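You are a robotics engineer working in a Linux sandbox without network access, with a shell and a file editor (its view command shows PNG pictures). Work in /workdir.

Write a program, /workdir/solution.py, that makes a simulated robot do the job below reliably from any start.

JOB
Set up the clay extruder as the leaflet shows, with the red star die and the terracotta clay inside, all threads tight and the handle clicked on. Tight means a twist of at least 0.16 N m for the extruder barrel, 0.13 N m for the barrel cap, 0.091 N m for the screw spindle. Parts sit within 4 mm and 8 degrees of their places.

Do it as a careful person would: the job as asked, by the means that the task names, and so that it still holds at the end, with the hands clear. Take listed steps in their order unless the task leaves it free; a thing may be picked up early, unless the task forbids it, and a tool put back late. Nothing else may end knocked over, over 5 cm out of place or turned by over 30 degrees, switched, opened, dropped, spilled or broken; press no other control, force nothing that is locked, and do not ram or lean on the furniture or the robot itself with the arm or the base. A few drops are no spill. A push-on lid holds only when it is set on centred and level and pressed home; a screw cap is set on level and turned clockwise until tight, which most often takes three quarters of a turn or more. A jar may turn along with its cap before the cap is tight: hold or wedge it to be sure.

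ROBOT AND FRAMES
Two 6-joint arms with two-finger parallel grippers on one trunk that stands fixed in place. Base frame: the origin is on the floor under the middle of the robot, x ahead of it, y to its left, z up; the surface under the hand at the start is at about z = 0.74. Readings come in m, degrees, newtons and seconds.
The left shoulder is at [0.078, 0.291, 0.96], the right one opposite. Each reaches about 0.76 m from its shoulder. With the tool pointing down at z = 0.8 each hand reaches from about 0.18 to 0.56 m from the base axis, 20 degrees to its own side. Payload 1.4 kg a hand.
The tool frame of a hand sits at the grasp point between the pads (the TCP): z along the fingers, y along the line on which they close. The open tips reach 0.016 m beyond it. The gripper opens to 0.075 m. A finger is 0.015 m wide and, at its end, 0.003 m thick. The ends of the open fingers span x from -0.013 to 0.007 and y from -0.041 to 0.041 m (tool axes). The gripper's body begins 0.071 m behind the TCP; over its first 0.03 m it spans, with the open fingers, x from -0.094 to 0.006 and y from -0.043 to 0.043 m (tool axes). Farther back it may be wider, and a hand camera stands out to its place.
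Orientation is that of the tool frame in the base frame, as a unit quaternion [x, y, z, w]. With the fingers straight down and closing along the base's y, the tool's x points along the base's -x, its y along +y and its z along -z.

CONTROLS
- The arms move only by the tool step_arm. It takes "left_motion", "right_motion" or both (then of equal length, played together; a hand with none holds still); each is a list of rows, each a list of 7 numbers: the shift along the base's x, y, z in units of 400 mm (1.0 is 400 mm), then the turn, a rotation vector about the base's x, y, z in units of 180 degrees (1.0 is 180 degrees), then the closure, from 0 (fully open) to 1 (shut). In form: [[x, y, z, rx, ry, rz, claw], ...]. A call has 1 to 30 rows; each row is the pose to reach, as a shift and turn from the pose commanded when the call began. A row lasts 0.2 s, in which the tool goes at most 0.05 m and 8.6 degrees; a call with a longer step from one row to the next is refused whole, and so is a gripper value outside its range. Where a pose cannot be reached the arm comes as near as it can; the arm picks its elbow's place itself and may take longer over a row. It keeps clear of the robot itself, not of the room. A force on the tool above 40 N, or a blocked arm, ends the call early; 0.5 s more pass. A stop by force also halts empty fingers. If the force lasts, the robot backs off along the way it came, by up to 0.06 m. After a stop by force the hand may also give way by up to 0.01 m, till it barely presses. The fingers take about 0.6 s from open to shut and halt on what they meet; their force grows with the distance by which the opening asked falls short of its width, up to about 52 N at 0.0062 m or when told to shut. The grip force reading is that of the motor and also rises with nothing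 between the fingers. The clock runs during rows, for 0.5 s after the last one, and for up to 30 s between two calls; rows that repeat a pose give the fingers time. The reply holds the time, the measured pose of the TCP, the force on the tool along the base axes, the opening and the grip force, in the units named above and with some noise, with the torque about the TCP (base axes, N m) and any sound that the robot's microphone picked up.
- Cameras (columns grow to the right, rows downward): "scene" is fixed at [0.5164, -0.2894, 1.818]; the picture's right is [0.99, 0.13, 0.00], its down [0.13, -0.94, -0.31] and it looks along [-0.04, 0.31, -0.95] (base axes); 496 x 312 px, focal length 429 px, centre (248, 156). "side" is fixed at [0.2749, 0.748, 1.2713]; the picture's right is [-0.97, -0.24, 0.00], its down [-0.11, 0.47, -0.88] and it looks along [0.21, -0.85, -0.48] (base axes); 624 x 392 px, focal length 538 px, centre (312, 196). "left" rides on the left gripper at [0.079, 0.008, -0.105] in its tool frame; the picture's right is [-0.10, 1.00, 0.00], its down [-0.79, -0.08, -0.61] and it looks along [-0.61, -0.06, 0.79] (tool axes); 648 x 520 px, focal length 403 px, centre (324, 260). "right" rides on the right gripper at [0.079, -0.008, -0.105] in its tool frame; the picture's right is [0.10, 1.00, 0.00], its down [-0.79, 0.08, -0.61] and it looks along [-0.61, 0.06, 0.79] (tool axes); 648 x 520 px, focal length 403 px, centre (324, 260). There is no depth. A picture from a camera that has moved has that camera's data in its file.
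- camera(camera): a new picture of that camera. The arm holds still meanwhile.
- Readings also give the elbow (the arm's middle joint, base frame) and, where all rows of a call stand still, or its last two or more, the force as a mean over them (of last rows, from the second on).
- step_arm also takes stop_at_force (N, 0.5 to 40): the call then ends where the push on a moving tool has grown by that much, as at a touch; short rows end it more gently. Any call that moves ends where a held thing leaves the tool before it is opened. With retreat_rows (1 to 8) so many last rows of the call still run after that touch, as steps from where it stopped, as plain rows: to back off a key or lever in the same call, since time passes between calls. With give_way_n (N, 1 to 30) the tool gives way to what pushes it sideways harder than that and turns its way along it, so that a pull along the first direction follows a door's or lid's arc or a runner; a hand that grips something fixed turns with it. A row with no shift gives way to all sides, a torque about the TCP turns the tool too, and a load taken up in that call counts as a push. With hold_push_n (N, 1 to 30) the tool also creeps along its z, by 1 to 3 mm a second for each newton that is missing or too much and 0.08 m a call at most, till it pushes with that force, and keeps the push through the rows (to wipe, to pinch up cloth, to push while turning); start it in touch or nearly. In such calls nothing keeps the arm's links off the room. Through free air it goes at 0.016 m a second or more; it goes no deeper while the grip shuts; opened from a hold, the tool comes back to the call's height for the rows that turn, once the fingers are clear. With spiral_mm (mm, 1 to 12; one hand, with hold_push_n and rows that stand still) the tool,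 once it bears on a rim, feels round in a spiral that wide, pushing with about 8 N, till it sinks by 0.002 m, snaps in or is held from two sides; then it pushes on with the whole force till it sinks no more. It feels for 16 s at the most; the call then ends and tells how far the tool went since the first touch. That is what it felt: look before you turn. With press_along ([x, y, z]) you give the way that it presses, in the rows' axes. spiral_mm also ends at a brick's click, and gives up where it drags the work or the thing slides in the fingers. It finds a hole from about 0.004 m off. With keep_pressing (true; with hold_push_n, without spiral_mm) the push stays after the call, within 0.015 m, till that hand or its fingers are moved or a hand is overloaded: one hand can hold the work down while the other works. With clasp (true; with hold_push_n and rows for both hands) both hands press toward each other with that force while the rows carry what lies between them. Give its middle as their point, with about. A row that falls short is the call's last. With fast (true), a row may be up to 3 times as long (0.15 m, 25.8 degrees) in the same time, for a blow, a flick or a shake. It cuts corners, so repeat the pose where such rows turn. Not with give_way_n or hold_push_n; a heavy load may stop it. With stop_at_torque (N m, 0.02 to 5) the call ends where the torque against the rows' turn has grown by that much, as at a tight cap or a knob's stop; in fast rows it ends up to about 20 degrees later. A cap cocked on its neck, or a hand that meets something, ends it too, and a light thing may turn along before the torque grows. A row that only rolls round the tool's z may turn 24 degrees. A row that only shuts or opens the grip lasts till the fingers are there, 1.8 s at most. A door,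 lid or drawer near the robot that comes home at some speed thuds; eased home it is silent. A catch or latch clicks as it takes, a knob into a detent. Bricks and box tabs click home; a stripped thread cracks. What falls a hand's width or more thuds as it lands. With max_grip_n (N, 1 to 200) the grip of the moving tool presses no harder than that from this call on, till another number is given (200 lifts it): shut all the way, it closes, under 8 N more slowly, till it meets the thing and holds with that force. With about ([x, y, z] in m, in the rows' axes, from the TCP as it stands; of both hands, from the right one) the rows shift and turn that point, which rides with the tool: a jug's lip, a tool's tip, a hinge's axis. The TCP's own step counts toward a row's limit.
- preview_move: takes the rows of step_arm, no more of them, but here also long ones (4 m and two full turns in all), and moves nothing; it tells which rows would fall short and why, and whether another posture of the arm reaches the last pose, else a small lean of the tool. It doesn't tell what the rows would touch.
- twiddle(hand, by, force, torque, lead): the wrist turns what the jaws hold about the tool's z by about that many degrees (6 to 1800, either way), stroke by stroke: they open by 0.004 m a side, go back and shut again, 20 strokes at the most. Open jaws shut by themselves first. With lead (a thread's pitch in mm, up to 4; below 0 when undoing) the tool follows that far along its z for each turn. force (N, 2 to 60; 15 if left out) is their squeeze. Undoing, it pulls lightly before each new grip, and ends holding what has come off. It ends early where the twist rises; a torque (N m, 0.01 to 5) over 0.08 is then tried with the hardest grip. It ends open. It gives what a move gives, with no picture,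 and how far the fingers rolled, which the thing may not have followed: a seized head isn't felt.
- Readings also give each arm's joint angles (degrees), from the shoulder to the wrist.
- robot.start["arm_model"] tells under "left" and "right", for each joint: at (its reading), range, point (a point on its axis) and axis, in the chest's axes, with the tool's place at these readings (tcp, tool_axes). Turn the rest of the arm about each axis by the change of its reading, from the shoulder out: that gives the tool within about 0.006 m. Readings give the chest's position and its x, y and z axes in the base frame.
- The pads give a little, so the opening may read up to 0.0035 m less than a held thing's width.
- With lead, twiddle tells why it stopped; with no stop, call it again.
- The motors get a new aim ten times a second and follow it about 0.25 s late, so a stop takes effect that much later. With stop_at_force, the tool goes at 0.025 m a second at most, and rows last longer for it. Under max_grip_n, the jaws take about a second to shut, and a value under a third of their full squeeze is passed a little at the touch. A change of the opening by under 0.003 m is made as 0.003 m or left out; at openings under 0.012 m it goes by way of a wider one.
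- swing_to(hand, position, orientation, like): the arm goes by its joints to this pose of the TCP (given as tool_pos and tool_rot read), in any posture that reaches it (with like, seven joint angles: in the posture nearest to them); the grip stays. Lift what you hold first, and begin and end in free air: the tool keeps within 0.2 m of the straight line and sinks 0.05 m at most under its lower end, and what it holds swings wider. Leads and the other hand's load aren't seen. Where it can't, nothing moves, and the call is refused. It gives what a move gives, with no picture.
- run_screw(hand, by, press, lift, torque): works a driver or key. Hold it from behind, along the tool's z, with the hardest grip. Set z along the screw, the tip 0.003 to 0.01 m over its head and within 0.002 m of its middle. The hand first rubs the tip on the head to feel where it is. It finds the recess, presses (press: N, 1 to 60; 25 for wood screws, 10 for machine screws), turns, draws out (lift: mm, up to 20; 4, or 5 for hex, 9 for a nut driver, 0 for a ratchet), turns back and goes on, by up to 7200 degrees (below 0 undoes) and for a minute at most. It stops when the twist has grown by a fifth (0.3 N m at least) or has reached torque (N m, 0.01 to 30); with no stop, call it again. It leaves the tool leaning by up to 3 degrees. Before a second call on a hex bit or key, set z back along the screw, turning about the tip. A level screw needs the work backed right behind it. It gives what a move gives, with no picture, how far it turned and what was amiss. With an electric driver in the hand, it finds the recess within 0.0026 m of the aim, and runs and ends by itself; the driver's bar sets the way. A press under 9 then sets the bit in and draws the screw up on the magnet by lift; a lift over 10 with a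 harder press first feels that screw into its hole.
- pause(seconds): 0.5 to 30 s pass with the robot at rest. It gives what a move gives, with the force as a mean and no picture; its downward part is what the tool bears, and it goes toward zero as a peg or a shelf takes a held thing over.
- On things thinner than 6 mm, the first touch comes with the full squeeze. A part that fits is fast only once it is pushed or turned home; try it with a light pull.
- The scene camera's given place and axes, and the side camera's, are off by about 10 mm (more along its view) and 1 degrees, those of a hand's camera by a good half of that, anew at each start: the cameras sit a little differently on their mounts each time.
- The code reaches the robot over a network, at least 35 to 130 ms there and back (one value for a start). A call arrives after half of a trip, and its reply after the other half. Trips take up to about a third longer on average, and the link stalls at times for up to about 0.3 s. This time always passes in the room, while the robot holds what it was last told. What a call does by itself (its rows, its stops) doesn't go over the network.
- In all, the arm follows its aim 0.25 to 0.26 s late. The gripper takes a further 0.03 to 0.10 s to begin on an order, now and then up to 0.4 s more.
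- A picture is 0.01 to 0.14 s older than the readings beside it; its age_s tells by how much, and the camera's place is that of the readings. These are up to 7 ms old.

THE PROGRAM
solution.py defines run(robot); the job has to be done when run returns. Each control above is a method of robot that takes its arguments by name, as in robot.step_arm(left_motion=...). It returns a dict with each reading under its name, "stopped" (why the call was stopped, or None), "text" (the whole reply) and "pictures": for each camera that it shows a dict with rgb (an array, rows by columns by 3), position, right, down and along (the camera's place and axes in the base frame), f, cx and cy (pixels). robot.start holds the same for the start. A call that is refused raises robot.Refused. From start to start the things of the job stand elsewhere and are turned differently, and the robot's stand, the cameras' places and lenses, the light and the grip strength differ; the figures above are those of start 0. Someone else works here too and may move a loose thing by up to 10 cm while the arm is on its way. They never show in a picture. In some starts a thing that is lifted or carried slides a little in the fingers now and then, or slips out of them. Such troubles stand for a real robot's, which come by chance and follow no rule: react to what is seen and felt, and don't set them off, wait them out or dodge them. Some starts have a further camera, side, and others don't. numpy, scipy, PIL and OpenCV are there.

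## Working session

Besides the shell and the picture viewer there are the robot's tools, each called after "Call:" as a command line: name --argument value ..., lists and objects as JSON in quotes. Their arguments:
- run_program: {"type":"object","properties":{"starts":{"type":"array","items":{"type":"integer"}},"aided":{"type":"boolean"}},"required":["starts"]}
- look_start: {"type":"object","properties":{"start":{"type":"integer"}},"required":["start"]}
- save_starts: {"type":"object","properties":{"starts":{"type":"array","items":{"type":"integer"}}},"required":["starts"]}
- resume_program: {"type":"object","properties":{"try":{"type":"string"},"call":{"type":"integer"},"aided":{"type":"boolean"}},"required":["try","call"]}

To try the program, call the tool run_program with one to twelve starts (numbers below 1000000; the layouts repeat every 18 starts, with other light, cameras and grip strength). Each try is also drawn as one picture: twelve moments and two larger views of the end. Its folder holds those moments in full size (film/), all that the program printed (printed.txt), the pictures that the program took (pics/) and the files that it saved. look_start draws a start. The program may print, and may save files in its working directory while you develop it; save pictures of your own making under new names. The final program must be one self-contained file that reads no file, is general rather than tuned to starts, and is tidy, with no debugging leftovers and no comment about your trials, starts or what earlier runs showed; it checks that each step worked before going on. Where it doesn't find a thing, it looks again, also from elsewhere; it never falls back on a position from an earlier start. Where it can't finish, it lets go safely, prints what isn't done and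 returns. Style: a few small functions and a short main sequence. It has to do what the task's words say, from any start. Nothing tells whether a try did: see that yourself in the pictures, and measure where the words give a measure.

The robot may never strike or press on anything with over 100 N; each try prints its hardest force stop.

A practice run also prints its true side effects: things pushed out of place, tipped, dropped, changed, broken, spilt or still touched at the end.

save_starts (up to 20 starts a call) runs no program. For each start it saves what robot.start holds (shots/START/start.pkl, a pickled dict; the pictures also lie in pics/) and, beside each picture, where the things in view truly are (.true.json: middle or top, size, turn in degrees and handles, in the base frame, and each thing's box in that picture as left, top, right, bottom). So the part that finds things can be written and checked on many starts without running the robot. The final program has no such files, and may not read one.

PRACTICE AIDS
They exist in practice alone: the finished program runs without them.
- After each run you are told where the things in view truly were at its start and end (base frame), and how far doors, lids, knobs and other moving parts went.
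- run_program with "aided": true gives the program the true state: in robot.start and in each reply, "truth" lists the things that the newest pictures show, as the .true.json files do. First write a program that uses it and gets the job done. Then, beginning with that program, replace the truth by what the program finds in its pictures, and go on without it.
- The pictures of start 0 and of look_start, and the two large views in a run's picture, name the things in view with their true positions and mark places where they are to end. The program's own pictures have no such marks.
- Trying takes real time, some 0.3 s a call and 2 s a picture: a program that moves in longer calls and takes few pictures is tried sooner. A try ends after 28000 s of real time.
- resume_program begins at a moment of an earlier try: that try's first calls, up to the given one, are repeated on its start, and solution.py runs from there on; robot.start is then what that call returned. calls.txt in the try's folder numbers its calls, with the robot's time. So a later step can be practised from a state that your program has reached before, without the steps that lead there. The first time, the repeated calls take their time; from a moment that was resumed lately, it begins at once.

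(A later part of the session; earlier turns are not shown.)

Call:
run_program --starts '[165,166,167,168,169,170,171,172,173,174,175,176]' --aided true

```text
start 165: the program ran to its end; ended at 1213 s after 591 calls; force stops 0; side effects: none; picture: runs/034_start165/film.png
truly, at the start (base frame, m): star die middle [0.448, 0.016, 0.746], turned -137.0 degrees; terracotta clay roll middle [0.639, 0.371, 0.765], turned 42.0 degrees; brass piston middle [0.668, -0.069, 0.751], turned -170.0 degrees; extruder barrel middle [0.366, 0.218, 0.759], turned 157.0 degrees; barrel cap middle [0.593, -0.054, 0.751], turned 162.0 degrees; screw spindle middle [0.544, 0.302, 0.753], turned 62.0 degrees; tee handle middle [0.395, -0.067, 0.752], turned -132.0 degrees; spindle block middle [0.55, 0.025, 0.755], turned -90.0 degrees; strap die middle [0.475, 0.39, 0.746], turned -70.0 degrees; square die middle [0.475, 0.33, 0.746], turned -70.0 degrees; extruder stand middle [0.512, 0.15, 0.773], turned -90.0 degrees; stamper channel middle [0.48, -0.441, 0.762], turned -86.0 degrees; letter e block middle [0.555, -0.41, 0.754], turned -90.0 degrees
truly, at the end (base frame, m): star die middle [0.511, 0.15, 0.808], turned -119.0 degrees; terracotta clay roll middle [0.509, 0.15, 0.84], turned 3.0 degrees; brass piston middle [0.51, 0.15, 0.876], turned -113.0 degrees; extruder barrel middle [0.51, 0.15, 0.844], turned -148.0 degrees; barrel cap middle [0.51, 0.15, 0.893], turned -153.0 degrees; screw spindle middle [0.51, 0.15, 0.928], turned -164.0 degrees; tee handle middle [0.51, 0.15, 0.968], turned -19.0 degrees; stamper channel middle [0.48, -0.441, 0.762], turned -86.0 degrees; strap die middle [0.475, 0.39, 0.746], turned -70.0 degrees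; square die middle [0.475, 0.33, 0.746], turned -70.0 degrees; letter e block middle [0.555, -0.41, 0.754], turned -90.0 degrees; letter a block middle [0.555, -0.47, 0.754], turned 86.0 degrees; stamper cradle middle [0.495, -0.65, 0.755], turned -90.0 degrees; extruder stand middle [0.513, 0.15, 0.773], turned -90.0 degrees
The extruder is set up.

start 166: the program ran to its end; ended at 1207 s after 609 calls; force stops 0; side effects: none; picture: runs/034_start166/film.png
truly, at the start (base frame, m): star die middle [0.4, 0.062, 0.746], turned -131.0 degrees; terracotta clay roll middle [0.634, 0.176, 0.765], turned 84.0 degrees; brass piston middle [0.469, 0.174, 0.751], turned 15.0 degrees; extruder barrel middle [0.555, 0.219, 0.759], turned 63.0 degrees; barrel cap middle [0.373, -0.211, 0.751], turned 73.0 degrees; screw spindle middle [0.609, -0.045, 0.753], turned -29.0 degrees; tee handle middle [0.497, -0.151, 0.752], turned -179.0 degrees; spindle block middle [0.55, -0.075, 0.755], turned -90.0 degrees; extruder stand middle [0.512, 0.05, 0.773], turned -90.0 degrees; strap die middle [0.475, 0.29, 0.746], turned -70.0 degrees; square die middle [0.475, 0.23, 0.746], turned -70.0 degrees
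truly, at the end (base frame, m): star die middle [0.51, 0.05, 0.808], turned -121.0 degrees; terracotta clay roll middle [0.51, 0.05, 0.84], turned 60.0 degrees; brass piston middle [0.51, 0.049, 0.876], turned 5.0 degrees; extruder barrel middle [0.511, 0.05, 0.844], turned -156.0 degrees; barrel cap middle [0.511, 0.05, 0.893], turned 139.0 degrees; screw spindle middle [0.511, 0.05, 0.928], turned 135.0 degrees; tee handle middle [0.511, 0.05, 0.968], turned 151.0 degrees; strap die middle [0.475, 0.29, 0.746], turned -70.0 degrees; stamper channel middle [0.48, -0.541, 0.762], turned -86.0 degrees; square die middle [0.475, 0.23, 0.746], turned -70.0 degrees; letter e block middle [0.555, -0.51, 0.754], turned -90.0 degrees; letter a block middle [0.555, -0.57, 0.754], turned 86.0 degrees
The extruder is set up.

start 167: the program ran to its end; ended at 1117 s after 626 calls; force stops 0; side effects: ex stand tipped; picture: runs/034_start167/film.png
truly, at the start (base frame, m): star die middle [0.582, 0.206, 0.746], turned -100.0 degrees; terracotta clay roll middle [0.345, 0.219, 0.765], turned -43.0 degrees; brass piston middle [0.4, 0.113, 0.751], turned -89.0 degrees; extruder barrel middle [0.414, 0.429, 0.759], turned 157.0 degrees; barrel cap middle [0.373, -0.005, 0.751], turned 1.0 degrees; screw spindle middle [0.337, 0.098, 0.753], turned 85.0 degrees; tee handle middle [0.635, -0.003, 0.752], turned -29.0 degrees; extruder stand middle [0.462, 0.3, 0.773], turned -90.0 degrees; spindle block middle [0.5, 0.175, 0.755], turned -90.0 degrees; square die middle [0.425, 0.48, 0.746], turned -70.0 degrees; stamper channel middle [0.43, -0.291, 0.762], turned -86.0 degrees; letter e block middle [0.505, -0.26, 0.754], turned -90.0 degrees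; strap die middle [0.425, 0.54, 0.746], turned -70.0 degrees; letter a block middle [0.505, -0.32, 0.754], turned 86.0 degrees
truly, at the end (base frame, m): star die middle [0.4, 0.196, 0.789], turned 73.0 degrees; terracotta clay roll middle [0.391, 0.167, 0.781], turned 24.0 degrees; brass piston middle [0.381, 0.133, 0.774], turned 6.0 degrees; extruder barrel middle [0.39, 0.163, 0.782], turned 147.0 degrees; barrel cap middle [0.377, 0.118, 0.77], turned -59.0 degrees; screw spindle middle [0.364, 0.075, 0.759], turned -56.0 degrees; tee handle middle [0.635, -0.003, 0.752], turned -29.0 degrees; extruder stand middle [0.413, 0.228, 0.799], turned 73.0 degrees; stamper channel middle [0.43, -0.291, 0.762], turned -86.0 degrees; square die middle [0.425, 0.48, 0.746], turned -70.0 degrees; stamper cradle middle [0.445, -0.5, 0.755], turned -90.0 degrees; strap die middle [0.425, 0.54, 0.746], turned -70.0 degrees; letter a block middle [0.505, -0.32, 0.754], turned 86.0 degrees; letter e block middle [0.505, -0.26, 0.754], turned -90.0 degrees; spindle block middle [0.5, 0.175, 0.755], turned -90.0 degrees
Setback: the spindle does not go in
Setback: the stand is not to be seen
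Setback: the stand is not to be seen
Setback: the stand is not to be seen
Setback: the stand is not to be seen
Setback: the stand is not to be seen
Setback: the stand is not to be seen
Setback: the stand is not to be seen
Not built in: spindle, handle

start 168: the program ran to its end; ended at 1121 s after 561 calls; force stops 0; side effects: none; picture: runs/034_start168/film.png
truly, at the start (base frame, m): star die middle [0.412, 0.103, 0.746], turned 171.0 degrees; terracotta clay roll middle [0.619, -0.051, 0.765], turned 127.0 degrees; brass piston middle [0.664, 0.012, 0.751], turned 144.0 degrees; extruder barrel middle [0.476, 0.205, 0.759], turned -35.0 degrees; barrel cap middle [0.345, 0.164, 0.751], turned 82.0 degrees; screw spindle middle [0.569, 0.246, 0.753], turned 72.0 degrees; tee handle middle [0.44, -0.108, 0.752], turned -50.0 degrees; square die middle [0.475, 0.28, 0.746], turned -70.0 degrees; extruder stand middle [0.512, 0.1, 0.773], turned -90.0 degrees; strap die middle [0.475, 0.34, 0.746], turned -70.0 degrees; stamper channel middle [0.48, -0.491, 0.762], turned -86.0 degrees; spindle block middle [0.55, -0.025, 0.755], turned -90.0 degrees; letter e block middle [0.555, -0.46, 0.754], turned -90.0 degrees; letter a block middle [0.555, -0.52, 0.754], turned 86.0 degrees; stamper cradle middle [0.495, -0.7, 0.755], turned -90.0 degrees
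truly, at the end (base frame, m): star die middle [0.51, 0.1, 0.808], turned -170.0 degrees; terracotta clay roll middle [0.51, 0.1, 0.84], turned 127.0 degrees; brass piston middle [0.511, 0.099, 0.876], turned 131.0 degrees; extruder barrel middle [0.51, 0.1, 0.844], turned -159.0 degrees; barrel cap middle [0.51, 0.1, 0.893], turned 118.0 degrees; screw spindle middle [0.51, 0.1, 0.928], turned -172.0 degrees; tee handle middle [0.51, 0.1, 0.968], turned -24.0 degrees; stamper channel middle [0.48, -0.491, 0.762], turned -86.0 degrees; strap die middle [0.475, 0.34, 0.746], turned -70.0 degrees; square die middle [0.475, 0.28, 0.746], turned -70.0 degrees; letter e block middle [0.555, -0.46, 0.754], turned -90.0 degrees; letter a block middle [0.555, -0.52, 0.754], turned 86.0 degrees; stamper cradle middle [0.495, -0.7, 0.755], turned -90.0 degrees; extruder stand middle [0.513, 0.1, 0.773], turned -90.0 degrees
The extruder is set up.

start 169: the program ran to its end; ended at 1335 s after 655 calls; force stops 0; side effects: none; picture: runs/034_start169/film.png
truly, at the start (base frame, m): star die middle [0.506, 0.229, 0.746], turned 148.0 degrees; terracotta clay roll middle [0.693, 0.074, 0.765], turned 82.0 degrees; brass piston middle [0.418, -0.065, 0.751], turned -179.0 degrees; extruder barrel middle [0.307, 0.204, 0.759], turned 22.0 degrees; barrel cap middle [0.491, -0.119, 0.751], turned 16.0 degrees; screw spindle middle [0.681, 0.159, 0.753], turned -31.0 degrees; tee handle middle [0.658, -0.081, 0.752], turned 18.0 degrees; strap die middle [0.475, 0.34, 0.746], turned -70.0 degrees; stamper channel middle [0.48, -0.491, 0.762], turned -86.0 degrees; square die middle [0.475, 0.28, 0.746], turned -70.0 degrees; letter e block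 middle [0.555, -0.46, 0.754], turned -90.0 degrees; letter a block middle [0.555, -0.52, 0.754], turned 86.0 degrees; stamper cradle middle [0.495, -0.7, 0.755], turned -90.0 degrees
truly, at the end (base frame, m): star die middle [0.511, 0.1, 0.808], turned 125.0 degrees; terracotta clay roll middle [0.51, 0.1, 0.84], turned 105.0 degrees; brass piston middle [0.511, 0.099, 0.876], turned -121.0 degrees; extruder barrel middle [0.511, 0.099, 0.844], turned -171.0 degrees; barrel cap middle [0.511, 0.099, 0.893], turned 67.0 degrees; screw spindle middle [0.511, 0.099, 0.928], turned -176.0 degrees; tee handle middle [0.511, 0.099, 0.968], turned 156.0 degrees; strap die middle [0.475, 0.34, 0.746], turned -70.0 degrees; stamper channel middle [0.48, -0.491, 0.762], turned -86.0 degrees; square die middle [0.475, 0.28, 0.746], turned -70.0 degrees; letter e block middle [0.555, -0.46, 0.754], turned -90.0 degrees; letter a block middle [0.555, -0.52, 0.754], turned 86.0 degrees; stamper cradle middle [0.495, -0.7, 0.755], turned -90.0 degrees; extruder stand middle [0.513, 0.099, 0.773], turned -90.0 degrees
Setback: stopped in row 6 (left hand): the held thing left the tool; the commanded pose is now the measured one
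The extruder is set up.

start 170: the program ran to its end; ended at 1145 s after 568 calls; force stops 0; side effects: none; picture: runs/034_start170/film.png
truly, at the start (base frame, m): star die middle [0.629, 0.277, 0.746], turned -128.0 degrees; terracotta clay roll middle [0.346, 0.474, 0.765], turned 73.0 degrees; brass piston middle [0.476, 0.454, 0.751], turned -164.0 degrees; extruder barrel middle [0.286, 0.316, 0.759], turned -114.0 degrees; barrel cap middle [0.448, 0.073, 0.751], turned 119.0 degrees; screw spindle middle [0.588, 0.167, 0.753], turned -178.0 degrees; tee handle middle [0.615, 0.101, 0.752], turned 150.0 degrees; stamper channel middle [0.43, -0.291, 0.762], turned -86.0 degrees; stamper cradle middle [0.445, -0.5, 0.755], turned -90.0 degrees; letter a block middle [0.505, -0.32, 0.754], turned 86.0 degrees; letter e block middle [0.505, -0.26, 0.754], turned -90.0 degrees; strap die middle [0.425, 0.54, 0.746], turned -70.0 degrees; square die middle [0.425, 0.48, 0.746], turned -70.0 degrees; extruder stand middle [0.462, 0.3, 0.773], turned -90.0 degrees
truly, at the end (base frame, m): star die middle [0.46, 0.3, 0.808], turned -146.0 degrees; terracotta clay roll middle [0.46, 0.3, 0.84], turned 21.0 degrees; brass piston middle [0.46, 0.3, 0.876], turned 167.0 degrees; extruder barrel middle [0.461, 0.3, 0.844], turned -132.0 degrees; barrel cap middle [0.461, 0.3, 0.893], turned -177.0 degrees; screw spindle middle [0.461, 0.3, 0.928], turned -153.0 degrees; tee handle middle [0.461, 0.3, 0.968], turned 180.0 degrees; stamper channel middle [0.43, -0.291, 0.762], turned -86.0 degrees; square die middle [0.425, 0.48, 0.746], turned -70.0 degrees; stamper cradle middle [0.445, -0.5, 0.755], turned -90.0 degrees; extruder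 stand middle [0.463, 0.3, 0.773], turned -90.0 degrees; strap die middle [0.425, 0.54, 0.746], turned -70.0 degrees; letter a block middle [0.505, -0.32, 0.754], turned 86.0 degrees; letter e block middle [0.505, -0.26, 0.754], turned -90.0 degrees; spindle block middle [0.5, 0.175, 0.755], turned -90.0 degrees
The extruder is set up.

start 171: the program ran to its end; ended at 1279 s after 641 calls; force stops 0; side effects: none; picture: runs/034_start171/film.png
truly, at the start (base frame, m): star die middle [0.456, -0.044, 0.746], turned -68.0 degrees; terracotta clay roll middle [0.459, 0.288, 0.765], turned 24.0 degrees; brass piston middle [0.54, -0.111, 0.751], turned -128.0 degrees; extruder barrel middle [0.633, 0.314, 0.759], turned -30.0 degrees; barrel cap middle [0.438, 0.068, 0.751], turned -115.0 degrees; screw spindle middle [0.687, 0.167, 0.753], turned 103.0 degrees; tee handle middle [0.387, -0.087, 0.752], turned 127.0 degrees; strap die middle [0.525, 0.34, 0.746], turned -70.0 degrees; square die middle [0.525, 0.28, 0.746], turned -70.0 degrees; spindle block middle [0.6, -0.025, 0.755], turned -90.0 degrees; extruder stand middle [0.562, 0.1, 0.773], turned -90.0 degrees
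truly, at the end (base frame, m): star die middle [0.561, 0.1, 0.808], turned -50.0 degrees; terracotta clay roll middle [0.56, 0.1, 0.84], turned 16.0 degrees; brass piston middle [0.561, 0.1, 0.876], turned -110.0 degrees; extruder barrel middle [0.561, 0.1, 0.844], turned -160.0 degrees; barrel cap middle [0.561, 0.1, 0.893], turned -82.0 degrees; screw spindle middle [0.561, 0.1, 0.928], turned 58.0 degrees; tee handle middle [0.561, 0.1, 0.968], turned 161.0 degrees; stamper channel middle [0.53, -0.491, 0.762], turned -86.0 degrees; strap die middle [0.525, 0.34, 0.746], turned -70.0 degrees; square die middle [0.525, 0.28, 0.746], turned -70.0 degrees; letter e block middle [0.605, -0.46, 0.754], turned -90.0 degrees; letter a block middle [0.605, -0.52, 0.754], turned 86.0 degrees
Setback: the cap is not where it was
The extruder is set up.

start 172: the program ran to its end; ended at 1151 s after 590 calls; force stops 0; side effects: none; picture: runs/034_start172/film.png
truly, at the start (base frame, m): star die middle [0.484, 0.04, 0.746], turned -62.0 degrees; terracotta clay roll middle [0.658, 0.133, 0.765], turned -138.0 degrees; brass piston middle [0.288, 0.004, 0.751], turned 136.0 degrees; extruder barrel middle [0.6, 0.449, 0.759], turned 24.0 degrees; barrel cap middle [0.654, -0.004, 0.751], turned -69.0 degrees; screw spindle middle [0.333, 0.104, 0.753], turned 77.0 degrees; tee handle middle [0.403, -0.116, 0.752], turned 160.0 degrees; strap die middle [0.475, 0.39, 0.746], turned -70.0 degrees; square die middle [0.475, 0.33, 0.746], turned -70.0 degrees; spindle block middle [0.55, 0.025, 0.755], turned -90.0 degrees; stamper channel middle [0.48, -0.441, 0.762], turned -86.0 degrees; extruder stand middle [0.512, 0.15, 0.773], turned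 -90.0 degrees; letter e block middle [0.555, -0.41, 0.754], turned -90.0 degrees
truly, at the end (base frame, m): star die middle [0.511, 0.15, 0.808], turned -59.0 degrees; terracotta clay roll middle [0.51, 0.149, 0.84], turned -117.0 degrees; brass piston middle [0.51, 0.15, 0.876], turned 179.0 degrees; extruder barrel middle [0.511, 0.15, 0.844], turned -149.0 degrees; barrel cap middle [0.511, 0.15, 0.893], turned -64.0 degrees; screw spindle middle [0.511, 0.15, 0.928], turned -160.0 degrees; tee handle middle [0.511, 0.15, 0.968], turned 163.0 degrees; stamper channel middle [0.48, -0.441, 0.762], turned -86.0 degrees; strap die middle [0.475, 0.39, 0.746], turned -70.0 degrees; square die middle [0.475, 0.33, 0.746], turned -70.0 degrees; letter e block middle [0.555, -0.41, 0.754], turned -90.0 degrees; letter a block middle [0.555, -0.47, 0.754], turned 86.0 degrees; stamper cradle middle [0.495, -0.65, 0.755], turned -90.0 degrees; extruder stand middle [0.513, 0.15, 0.773], turned -90.0 degrees
Setback: the cap is not where it was
The extruder is set up.

start 173: the program ran to its end; ended at 1252 s after 624 calls; force stops 0; side effects: none; picture: runs/034_start173/film.png
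truly, at the start (base frame, m): star die middle [0.355, 0.317, 0.746], turned -32.0 degrees; terracotta clay roll middle [0.559, 0.391, 0.765], turned 45.0 degrees; brass piston middle [0.383, -0.007, 0.751], turned 109.0 degrees; extruder barrel middle [0.595, 0.278, 0.759], turned -57.0 degrees; barrel cap middle [0.478, 0.04, 0.751], turned 20.0 degrees; screw spindle middle [0.375, 0.184, 0.753], turned 3.0 degrees; tee handle middle [0.494, -0.176, 0.752], turned -37.0 degrees; spindle block middle [0.55, 0.025, 0.755], turned -90.0 degrees; strap die middle [0.475, 0.39, 0.746], turned -70.0 degrees; extruder stand middle [0.512, 0.15, 0.773], turned -90.0 degrees; square die middle [0.475, 0.33, 0.746], turned -70.0 degrees
truly, at the end (base frame, m): star die middle [0.51, 0.15, 0.808], turned -40.0 degrees; terracotta clay roll middle [0.509, 0.151, 0.84], turned 17.0 degrees; brass piston middle [0.51, 0.15, 0.876], turned 132.0 degrees; extruder barrel middle [0.51, 0.15, 0.844], turned -149.0 degrees; barrel cap middle [0.51, 0.15, 0.893], turned 6.0 degrees; screw spindle middle [0.51, 0.15, 0.928], turned 11.0 degrees; tee handle middle [0.51, 0.15, 0.968], turned -19.0 degrees; stamper channel middle [0.48, -0.441, 0.762], turned -86.0 degrees; strap die middle [0.475, 0.39, 0.746], turned -70.0 degrees; square die middle [0.475, 0.33, 0.746], turned -70.0 degrees; letter e block middle [0.555, -0.41, 0.754], turned -90.0 degrees; letter a block middle [0.555, -0.47, 0.754], turned 86.0 degrees; stamper cradle middle [0.495, -0.65, 0.755], turned -90.0 degrees; extruder stand middle [0.513, 0.15, 0.773], turned -90.0 degrees
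Setback: the spindle is not where it was
The extruder is set up.

start 174: the program ran to its end; ended at 1195 s after 591 calls; force stops 0; side effects: none; picture: runs/034_start174/film.png
truly, at the start (base frame, m): star die middle [0.568, 0.277, 0.746], turned -87.0 degrees; terracotta clay roll middle [0.341, 0.234, 0.765], turned -147.0 degrees; brass piston middle [0.417, 0.134, 0.751], turned -76.0 degrees; extruder barrel middle [0.616, 0.379, 0.759], turned 115.0 degrees; barrel cap middle [0.425, 0.025, 0.751], turned -99.0 degrees; screw spindle middle [0.639, 0.141, 0.753], turned 87.0 degrees; tee handle middle [0.603, -0.076, 0.752], turned -60.0 degrees; square die middle [0.475, 0.33, 0.746], turned -70.0 degrees; extruder stand middle [0.512, 0.15, 0.773], turned -90.0 degrees; strap die middle [0.475, 0.39, 0.746], turned -70.0 degrees; spindle block middle [0.55, 0.025, 0.755], turned -90.0 degrees
truly, at the end (base frame, m): star die middle [0.51, 0.15, 0.808], turned -103.0 degrees; terracotta clay roll middle [0.509, 0.151, 0.84], turned -161.0 degrees; brass piston middle [0.511, 0.15, 0.876], turned -60.0 degrees; extruder barrel middle [0.51, 0.15, 0.844], turned -147.0 degrees; barrel cap middle [0.51, 0.15, 0.893], turned -48.0 degrees; screw spindle middle [0.51, 0.15, 0.928], turned 118.0 degrees; tee handle middle [0.51, 0.15, 0.968], turned -17.0 degrees; stamper channel middle [0.48, -0.441, 0.762], turned -86.0 degrees; strap die middle [0.475, 0.39, 0.746], turned -70.0 degrees; square die middle [0.475, 0.33, 0.746], turned -70.0 degrees; letter e block middle [0.555, -0.41, 0.754], turned -90.0 degrees; letter a block middle [0.555, -0.47, 0.754], turned 86.0 degrees; stamper cradle middle [0.495, -0.65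, 0.755], turned -90.0 degrees; extruder stand middle [0.513, 0.15, 0.773], turned -90.0 degrees
The extruder is set up.

start 175: the program ran to its end; ended at 1316 s after 668 calls; force stops 0; side effects: none; picture: runs/034_start175/film.png
truly, at the start (base frame, m): star die middle [0.365, 0.055, 0.746], turned -6.0 degrees; terracotta clay roll middle [0.602, 0.138, 0.765], turned 121.0 degrees; brass piston middle [0.44, 0.257, 0.751], turned 122.0 degrees; extruder barrel middle [0.368, 0.225, 0.759], turned 77.0 degrees; barrel cap middle [0.606, -0.095, 0.751], turned 174.0 degrees; screw spindle middle [0.488, -0.052, 0.753], turned -87.0 degrees; tee handle middle [0.701, 0.127, 0.752], turned -66.0 degrees; stamper channel middle [0.48, -0.441, 0.762], turned -86.0 degrees; extruder stand middle [0.512, 0.15, 0.773], turned -90.0 degrees; letter e block middle [0.555, -0.41, 0.754], turned -90.0 degrees; letter a block middle [0.555, -0.47, 0.754], turned 86.0 degrees; square die middle [0.475, 0.33, 0.746], turned -70.0 degrees; stamper cradle middle [0.495, -0.65, 0.755], turned -90.0 degrees; strap die middle [0.475, 0.39, 0.746], turned -70.0 degrees; spindle block middle [0.55, 0.025, 0.755], turned -90.0 degrees
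truly, at the end (base frame, m): star die middle [0.509, 0.149, 0.808], turned 18.0 degrees; terracotta clay roll middle [0.51, 0.149, 0.84], turned 176.0 degrees; brass piston middle [0.51, 0.15, 0.876], turned 112.0 degrees; extruder barrel middle [0.51, 0.15, 0.844], turned -164.0 degrees; barrel cap middle [0.51, 0.15, 0.893], turned -115.0 degrees; screw spindle middle [0.51, 0.15, 0.928], turned -152.0 degrees; tee handle middle [0.51, 0.15, 0.968], turned -20.0 degrees; stamper channel middle [0.48, -0.441, 0.762], turned -86.0 degrees; strap die middle [0.475, 0.39, 0.746], turned -70.0 degrees; square die middle [0.475, 0.33, 0.746], turned -70.0 degrees; letter e block middle [0.555, -0.41, 0.754], turned -90.0 degrees; letter a block middle [0.555, -0.47, 0.754], turned 86.0 degrees; stamper cradle middle [0.495, -0.65, 0.755], turned -90.0 degrees; extruder stand middle [0.513, 0.15, 0.773], turned -90.0 degrees
Setback: the right arm fell short
The extruder is set up.

start 176: the program ran to its end; ended at 1266 s after 644 calls; force stops 0; side effects: none; picture: runs/034_start176/film.png
truly, at the start (base frame, m): star die middle [0.371, 0.181, 0.746], turned -100.0 degrees; terracotta clay roll middle [0.559, 0.253, 0.765], turned 137.0 degrees; brass piston middle [0.653, -0.034, 0.751], turned 116.0 degrees; extruder barrel middle [0.606, 0.425, 0.759], turned -74.0 degrees; barrel cap middle [0.336, 0.075, 0.751], turned 142.0 degrees; screw spindle middle [0.464, -0.177, 0.753], turned -142.0 degrees; tee handle middle [0.417, 0.082, 0.752], turned -70.0 degrees; square die middle [0.475, 0.33, 0.746], turned -70.0 degrees; strap die middle [0.475, 0.39, 0.746], turned -70.0 degrees; extruder stand middle [0.512, 0.15,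 0.773], turned -90.0 degrees; spindle block middle [0.55, 0.025, 0.755], turned -90.0 degrees
truly, at the end (base frame, m): star die middle [0.511, 0.15, 0.808], turned -97.0 degrees; terracotta clay roll middle [0.511, 0.15, 0.84], turned 133.0 degrees; brass piston middle [0.51, 0.15, 0.876], turned -171.0 degrees; extruder barrel middle [0.51, 0.15, 0.844], turned -151.0 degrees; barrel cap middle [0.51, 0.15, 0.893], turned -161.0 degrees; screw spindle middle [0.51, 0.15, 0.928], turned 28.0 degrees; tee handle middle [0.51, 0.15, 0.968], turned -18.0 degrees; stamper channel middle [0.48, -0.441, 0.762], turned -86.0 degrees; strap die middle [0.475, 0.39, 0.746], turned -70.0 degrees; square die middle [0.475, 0.33, 0.746], turned -70.0 degrees; letter e block middle [0.555, -0.41, 0.754], turned -90.0 degrees; letter a block middle [0.555, -0.47, 0.754], turned 86.0 degrees; stamper cradle middle [0.495, -0.65, 0.755], turned -90.0 degrees; extruder stand middle [0.513, 0.15, 0.773], turned -90.0 degrees
Setback: the spindle is not where it was
The extruder is set up.
```

```bash
cd /workdir; ls; wc -l src/*.py; ls -d tries/034* 2>/dev/null | head; cat lg.sh
```

```text
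bak
build.py
cal_fits.pkl
ck_hover.pkl
closeups.pkl
collect.py
dev.py
e1.py
e2.py
e3.py
e4.py
e5.py
ed.py
kin0.py
kin1.py
lg.sh
lib0.py
m1.py
m10.py
m11.py
m2.py
m3.py
m4.py
m5.py
m6.py
m7.py
m8.py
m9.py
mont.py
o.png
p1.py
p2.py
p3.py
p4.py
pics
plot.py
pv.py
rp.py
runs
shots
show.py
sights.pkl
sim.py
solution.py
src
stand_fits.pkl
start0
t_K.py
t_b.py
t_b2.py
t_b3.py
t_b4.py
t_body.py
t_body2.py
t_c1.py
t_c2.py
t_c3.py
t_c4.py
t_c5.py
t_cal.py
t_cap.py
t_cap2.py
t_cl.py
t_col.py
t_crop.py
t_f1.py
t_f2.py
t_f3.py
t_falls.py
t_fing.py
t_fing2.py
t_fr.py
t_g.py
t_g2.py
t_g3.py
t_g4.py
t_g5.py
t_geo.py
t_h.py
t_j.py
t_k2.py
t_kin.py
t_kp.py
t_l.py
t_lag.py
t_lay.py
t_m1.py
t_m2.py
t_mc.py
t_mc2.py
t_ms.py
t_mv.py
t_p1.py
t_pic.py
t_plan.py
t_plan2.py
t_pnp.py
t_pr.py
t_prof.py
t_s1.py
t_s10.py
t_s2.py
t_s3.py
t_s4.py
t_s5.py
t_s6.py
t_s7.py
t_s8.py
t_s9.py
t_side.py
t_slip.py
t_sp.py
t_sp2.py
t_sp3.py
t_sp4.py
t_st.py
t_stand.py
t_sv.py
t_sv2.py
t_txt.py
t_w.py
t_w2.py
t_why.py
t_x1.py
t_x2.py
t_x3.py
tm.py
tr.py
two.sh
tx.py
v
vis0.py
zoom.py
  154 src/a_geom.py
  243 src/b_arm.py
  222 src/c_view.py
   81 src/d_cal.py
   97 src/e_parts.py
   90 src/f_room.py
  114 src/g_plan.py
   40 src/h_cell.py
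  129 src/i_finding.py
  161 src/j_handling.py
  260 src/k_building.py
   55 src/l_main.py
   60 src/x_dev.py
 1706 total
#!/bin/bash
# lg.sh run [from-call] : log without the joint chatter
d=$(ls -d /workdir/runs/$1* | tail -1)
awk -v n=${2:-0} '{k=$1; gsub(/[\[\]]/,"",k); if (k ~ /^[0-9]+$/) c=k+0; if (c>=n) print}' $d/lines.txt | grep -v -E "${3:- missed |clutter|stand view}" | sed -E 's/np\.float64//g; s/  +/ /g; s/\[ /[/g' | cut -c1-${W:-230}
```

```bash
cd /workdir; cat src/k_building.py src/l_main.py
```

```text
# ---------------------------------------------------------------- building

PUSH = 8.0   # N; bearing down keeps the loose stand from turning along


def watch(cell, poses, unlike=None):
    """Takes the right camera to where it sees the tower from the side, clear of these left tool poses.

    With unlike, a view, it goes where it sees the tower at a good angle to that view.
    """
    left, right, target = cell.left, cell.right, cell.axis + (0, 0, 0.8 * cell.top + 25)
    busy = Room([skin(whole_arm(left, pose)) for pose in poses])
    room, options = cell.room(right), []
    for yaw, pitch, distance in itertools.product(range(-15, 61, 15), range(0, 51, 10), (300, 350, 400, 450, 520)):
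        pose = right.eye_on(target, right.bearing(target) + yaw, pitch, distance)
        if right.slack(pose) > 5 and pose[2, 3] > TABLE + 90 and room.clearance(hand_balls(pose, right.gap)) > 25:
            sight = target - apply(pose, right.mount[:3, 3])
            apart = math.degrees(math.atan2(sight[1], sight[0])) - left.bearing(target)
            clear = busy.clearance(whole_arm(right, pose), 85)
            mark = clear / 10 - abs(apart - 85) / 20 - abs(pitch - 10) / 8 - distance / 100
            if unlike:
                before = target - unlike.pose[:3, 3]
                mark += 22 * min(norm(sight / distance - before / norm(before)), 0.7)
            options += [(mark, pose)] * bool(clear > 22)
    if not options:
        raise Setback("the right camera cannot get a view of the stand")
    LOG('  post', len(options), max(options, key=lambda option: option[0])[1][:3, 3].round())
    travel(right, max(options, key=lambda option: option[0])[1], room)


def tower_views(cell, part):
    """Pictures from the left hand and from the side; from two sides, if the left hand's misses the tower."""
    views, post = [cell.left.look(), cell.right.look()], cell.right.pose
    views[0].screens += [part, cell.tower]
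    if part.holder and len(views[0].outline(cell.tower)[0]) < 40:
        watch(cell, [cell.left.pose], views[1])
        views.append(cell.right.look())
        travel(cell.right, post, cell.room(cell.right))
    for side in views[1:]:
        side.screens.append(Fingers(cell.left.pose, cell.left.gap))
        side.turn_onto(cell.tower, 24)
        side.screens += [part, cell.tower]
    return views


def likely_shifts(cell, part, own, *sides):
    """The likeliest shifts of the tower against the left hand, going by the edges in all the views."""
    shifts, grain = np.mgrid[-14:15:2, -14:15:2, -10:11:2].reshape(3, -1).T, own.grain(3.5)
    merit = own.with_grain(grain, cell.tower, shifts) - (shifts**2).sum(1) / 1500
    if part.holder:
        merit += sum(side.with_grain(side.grain(1.5), part, -shifts) for side in sides)
    elif not cell.swallows(part):
        merit += own.with_grain(grain, part, shifts)
    for _ in range(4):
        shift = shifts[merit.argmax()]
        merit[norm(shifts - shift, axis=1) < 5] = -9
        yield shift


def fit_tower(cell, part, views, spread):
    """Fits the part and the tower to the views; gives the shares of the part's outline that fit."""
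    tower, sides, before, fits = cell.tower, views[1:], cell.tower.pose, []
    arrange = nudging((cell.left.pose @ frame(*part.pinch) if part.holder else part.pose, part),
                      *[(cell.on_axis(cell.top), side) for side in sides],
                      (cell.on_axis(0), tower, *sides, *[part] * (not part.holder)))
    spread = [*spread, *[3, 3, 3, 0.4, 0.4, 0.4] * len(sides), 3, 3, 4, 0, 0, 1]
    pairs = [(view, part) for view in views] + [(view, tower) for view in views if len(view.outline(tower)[0]) > 15]
    for shift in [(0, 0, 0), *likely_shifts(cell, part, *views)]:
        shares = track(pairs, arrange, spread, [0] * (len(spread) - 6) + [*shift, 0, 0, 0], (6, 4, 3, 2, 1.5, 1))
        fits.append((sum(shares) - norm(change(before, tower.pose)) / 60, shares, part.pose, tower.pose))
        if min(shares) > 0.78:
            break
    _, shares, part.pose, tower.pose = max(fits, key=lambda fit: fit[0])
    LOG('  fit tower', [round(float(fit[0]), 2) for fit in fits], change(before, tower.pose)[:3].round(1))
    LOG('both', np.round(shares, 2), 'part', np.r_[change(tower.pose, part.pose)[:3], part.pose[:2, 2] * 57.3].round(1), 'tower', cell.axis.round(1))
    TLOG(cell, part)
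    if max(shares[-len(sides):]) < 0.45:
        tower.pose = before
        raise Setback("the stand is not where it was")
    return shares[:len(views)]


def gauge(cell, part):
    """Measures how the held part and the tower stand to each other."""
    part.pose = cell.left.pose @ part.held
    views = tower_views(cell, part)
    if share_on_edges(views[0], part) < 0.45 and not find_in_hand(part, views[0]):
        raise Setback(f"the {part.name} is not to be made out in the hand")
    fit_tower(cell, part, views, [1.5, 0.7, 1.5, 1, 3, 1])
    part.held = inv(cell.left.pose) @ part.pose


def measure(cell, part):
    """Whether the released part is seen upright on the tower; if so, its level is noted."""
    part.pose = cell.on_axis(part.level, part.yaw)
    shares = fit_tower(cell, part, tower_views(cell, part), [1, 1, 2, 1.5, 1.5, 0 if part.round else 6])
    offset = change(cell.on_axis(0, part.yaw), part.pose)
    share, lowest = (min(shares), part.landing - 5) if cell.swallows(part) else (max(shares), part.seat - 4)
    seen = share > 0.6 and norm(offset[:2]) < 3 and norm(offset[3:5]) < 6 and offset[2] > lowest
    if seen:
        part.level, part.yaw = offset[2], part.yaw + offset[5]
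    return bool(seen)


def over(cell, part, height, yaw):
    """The tool pose, at that yaw, that holds the part upright on the tower's axis."""
    return cell.on_axis(height, yaw - heading(inv(part.held))) @ inv(part.held)


def held_height(cell, part):
    return (cell.left.pose @ part.held)[2, 3] - cell.axis[2]


def gone_in(cell, part):
    return part.state == "offered" and held_height(cell, part) < (part.entry + part.landing) / 2 + 0.5


def set_on(cell, part, yaws):
    """Brings the held part over the tower, centres it and lowers it until it has gone in."""
    left, yaw = cell.left, yaws[1]
    travel(left, over(cell, part, part.entry + 22, yaw), cell.room(left, part), part)
    part.pose, part.state = left.pose @ part.held, "offered"
    watch(cell, [over(cell, part, part.entry, turn) for turn in yaws])
    gauge(cell, part)
    for _ in range(4):
        left.move(over(cell, part, part.entry + 8, yaw))
        gauge(cell, part)
        left.settle(over(cell, part, part.entry, yaw), part.held[:3, 3], 1, 6)
        LOG('  settled', REL(cell, part))
        left.sink(held_height(cell, part) - max(part.landing - 2, part.entry - 7), free=False)
        LOG('  sunk', REL(cell, part), left.reply['left_force'])
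        left.move(over(cell, part, part.landing, yaw), pace=4, free=False, push=2)
        LOG('  landed', REL(cell, part), left.reply['left_force'])
        gauge(cell, part)
        if gone_in(cell, part):
            return
    raise Setback(f"the {part.name} does not go in")


def arc(cell, hand, height, start, end):
    """The joint angles that take a grasp round the tower's axis."""
    yaws = np.linspace(start, end, 2 + int(abs(end - start) / 7.5))[1:]
    return [cell.left.joints_for(cell.on_axis(height, yaw) @ hand) for yaw in yaws]


def start_thread(cell, part, yaws):
    """Gives the held part its first turn, so that it stands by itself."""
    hand = inv(cell.on_axis(0)) @ over(cell, part, 0, 0)
    cell.left.play(arc(cell, hand, held_height(cell, part), *yaws[::-1]), free=False, push=3)
    LOG('first', REL(cell, part), cell.left.reply['left_force'], cell.left.reply['left_moment'])


def stroke(cell, part, hand, yaws, idle):
    """Takes a new grip and turns the part clockwise, in short steps once it resists; True if it is tight.

    idle gathers the moments that the joints' friction shows while the thread runs freely.
    """
    left, height, (low, yaw) = cell.left, part.level, yaws
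    left.play(arc(cell, hand, height, heading(left.pose), yaw), gap=part.opening)
    left.settle(cell.on_axis(height, yaw) @ hand, part.pinch, 2, tries=3)
    SLOG(cell, part, '  back', hand, height)
    step, gap, surplus = 4, 0, 0
    while yaw > low + 2 and surplus < 0.35:
        start, yaw = yaw, max(yaw - step, low)
        left.play(arc(cell, hand, height, start, yaw), free=False, gap=gap, push=PUSH, max_grip_n=200)
        SLOG(cell, part, '  probe', hand, height)
        moment, gap = left.reply["left_moment"][2], None
        idle += [moment] * (moment < 0.25)
        twist = moment - np.median(idle)
        surplus += max(twist - part.thread.twist, 0)
        step = 3 if twist > 0.06 else 16 if height < part.seat + 2.2 else 48
    LOG('stroke', round(surplus, 2), round(np.median(idle), 2))
    left.grip(part.opening)
    return surplus >= 0.35


def put_on(cell, part):
    """Fetches the part and leaves it on the tower."""
    part.pitch = fetch(cell, part)
    yaws = turning_range(cell.left, cell.axis, part.grasp(part.pitch), part.travel, 70 if part.thread else 0)
    part.yaw, part.level, cell.left.snaps = yaws[1], part.landing, 0
    SAVE(cell, part.name + '_held')
    set_on(cell, part, yaws)
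    if part.thread:
        start_thread(cell, part, yaws)
    let_go(cell.left, part)


def working_grasp(cell, part):
    """The grasp with which the part is made fast on the tower, and the yaws between which it is turned."""
    if not part.thread:
        return part.grasp(part.pitch), [part.yaw] * 2
    hand = part.grasp(part.thread.pitch, part.thread.hold)
    return hand, turning_range(cell.left, cell.axis, hand, (part.seat, part.landing), 100)


def inspect(cell, part):
    """Takes both cameras to the tower; True if the part is on it or, for clay and piston, has sunk into it."""
    hand, yaws = working_grasp(cell, part)
    poses = [cell.on_axis(part.landing, yaw) @ hand for yaw in yaws]
    park(cell, cell.right)
    travel(cell.left, raised(poses[1] @ frame(z=-35), 20), cell.room(cell.left), gap=part.opening)
    watch(cell, poses)
    return measure(cell, part) != cell.swallows(part)


def screw_down(cell, part):
    """Turns the part that stands on the tower until it is tight and home."""
    left, idle = cell.left, [0.15]
    hand, yaws = working_grasp(cell, part)
    left.move(cell.on_axis(part.level, yaws[1]) @ hand)
    for count in range(1, 40):
        if stroke(cell, part, hand, yaws, idle):
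            let_go(left, part)
            if not measure(cell, part) or part.level > part.seat + 2:
                raise Setback(f"the {part.name} binds before it is home")
            return
        part.level = max(part.seat, part.level - np.ptp(yaws) / 360 * part.thread.lead)
        if count % 4 == 0:
            measure(cell, part)
    raise Setback(f"the {part.name} does not get tight")


def click_on(cell, part):
    """Presses the part that rests on the tower down, ever harder, until it is heard to snap."""
    left, hand = cell.left, part.grasp(part.pitch)
    if not left.snaps:
        left.move(cell.on_axis(part.level, part.yaw) @ hand)
        left.settle(cell.on_axis(part.level, part.yaw) @ hand, part.pinch, 1.5, tries=4)
        left.grip(0)
        for push in range(8, 37, 4):
            left.play([left.joints_for(cell.on_axis(part.seat, part.yaw) @ hand)], free=False, push=push)
            SLOG(cell, part, f'  press {push}', hand, part.seat)
            if left.snaps:
                break
        let_go(left, part)
    if not (left.snaps and measure(cell, part)):
        raise Setback(f"the {part.name} is not clicked on")


def build_in(cell, part):
    """Builds the part in. One that was offered to the tower before is first looked for there."""
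    lying, sinks = part.pose, cell.swallows(part)
    if not (part.state == "offered" and (lying is None or not sinks) and inspect(cell, part)):
        if lying is None:
            raise Setback(f"the {part.name} is not to be seen")
        part.pose = lying
        put_on(cell, part)
        if not inspect(cell, part):
            raise Setback(f"the {part.name} is not in its place")
    if part.thread:
        screw_down(cell, part)
    elif part.name == "handle":
        click_on(cell, part)
    if not sinks and part.level > part.seat + 2.5:
        raise Setback(f"the {part.name} is not home")
    cell.add(part)
    SAVE(cell, part.name)


# ---------------------------------------------------------------- the job

def withdraw(cell):
    """Empties the hands and parks the arms. A held part that has not gone in is laid back where it was taken."""
    for part in cell.parts:
        arm = part.holder
        part.fallen |= bool(arm) or part.state == "offered"
        if arm and not gone_in(cell, part):
            arm.back_off(0, 30)
            if arm.gap > part.width - 6:
                lay_down(cell, part, part.grounded(part.origin @ part.held))
        part.holder = None
    for arm in (cell.right, cell.left):
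        if arm.gap < OPEN - 3:
            arm.grip(min(OPEN, arm.gap + 17))
            arm.back_off(25, 25)
        if cell.tower.pose is None:
            arm.play([arm.home])
        else:
            park(cell, arm)


def build_with_retries(cell, part):
    """Builds the part in. After a setback it looks at the whole table again, each time from other places."""
    for attempt in range(8):
        try:
            if attempt or cell.tower.pose is None:
                part.fallen |= attempt > 1
                withdraw(cell)
                survey(cell, (0, -60, 60)[attempt % 3])
            build_in(cell, part)
            return True
        except (Setback, cell.robot.Refused) as trouble:
            print("Setback:", trouble)
            LOG('SETBACK', trouble)
    return False


def finish(cell):
    for _ in range(3):
        try:
            return withdraw(cell)
        except (Setback, cell.robot.Refused) as trouble:
            print("Setback:", trouble)
            LOG('SETBACK', trouble)


def job(robot):
    cell = Cell(robot)
    done = all(build_with_retries(cell, part) for part in cell.parts)
    finish(cell)
    undone = [part.name for part in cell.parts if part.state != "built"]
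    print("The extruder is set up." if done else "Not built in: " + ", ".join(undone))
```

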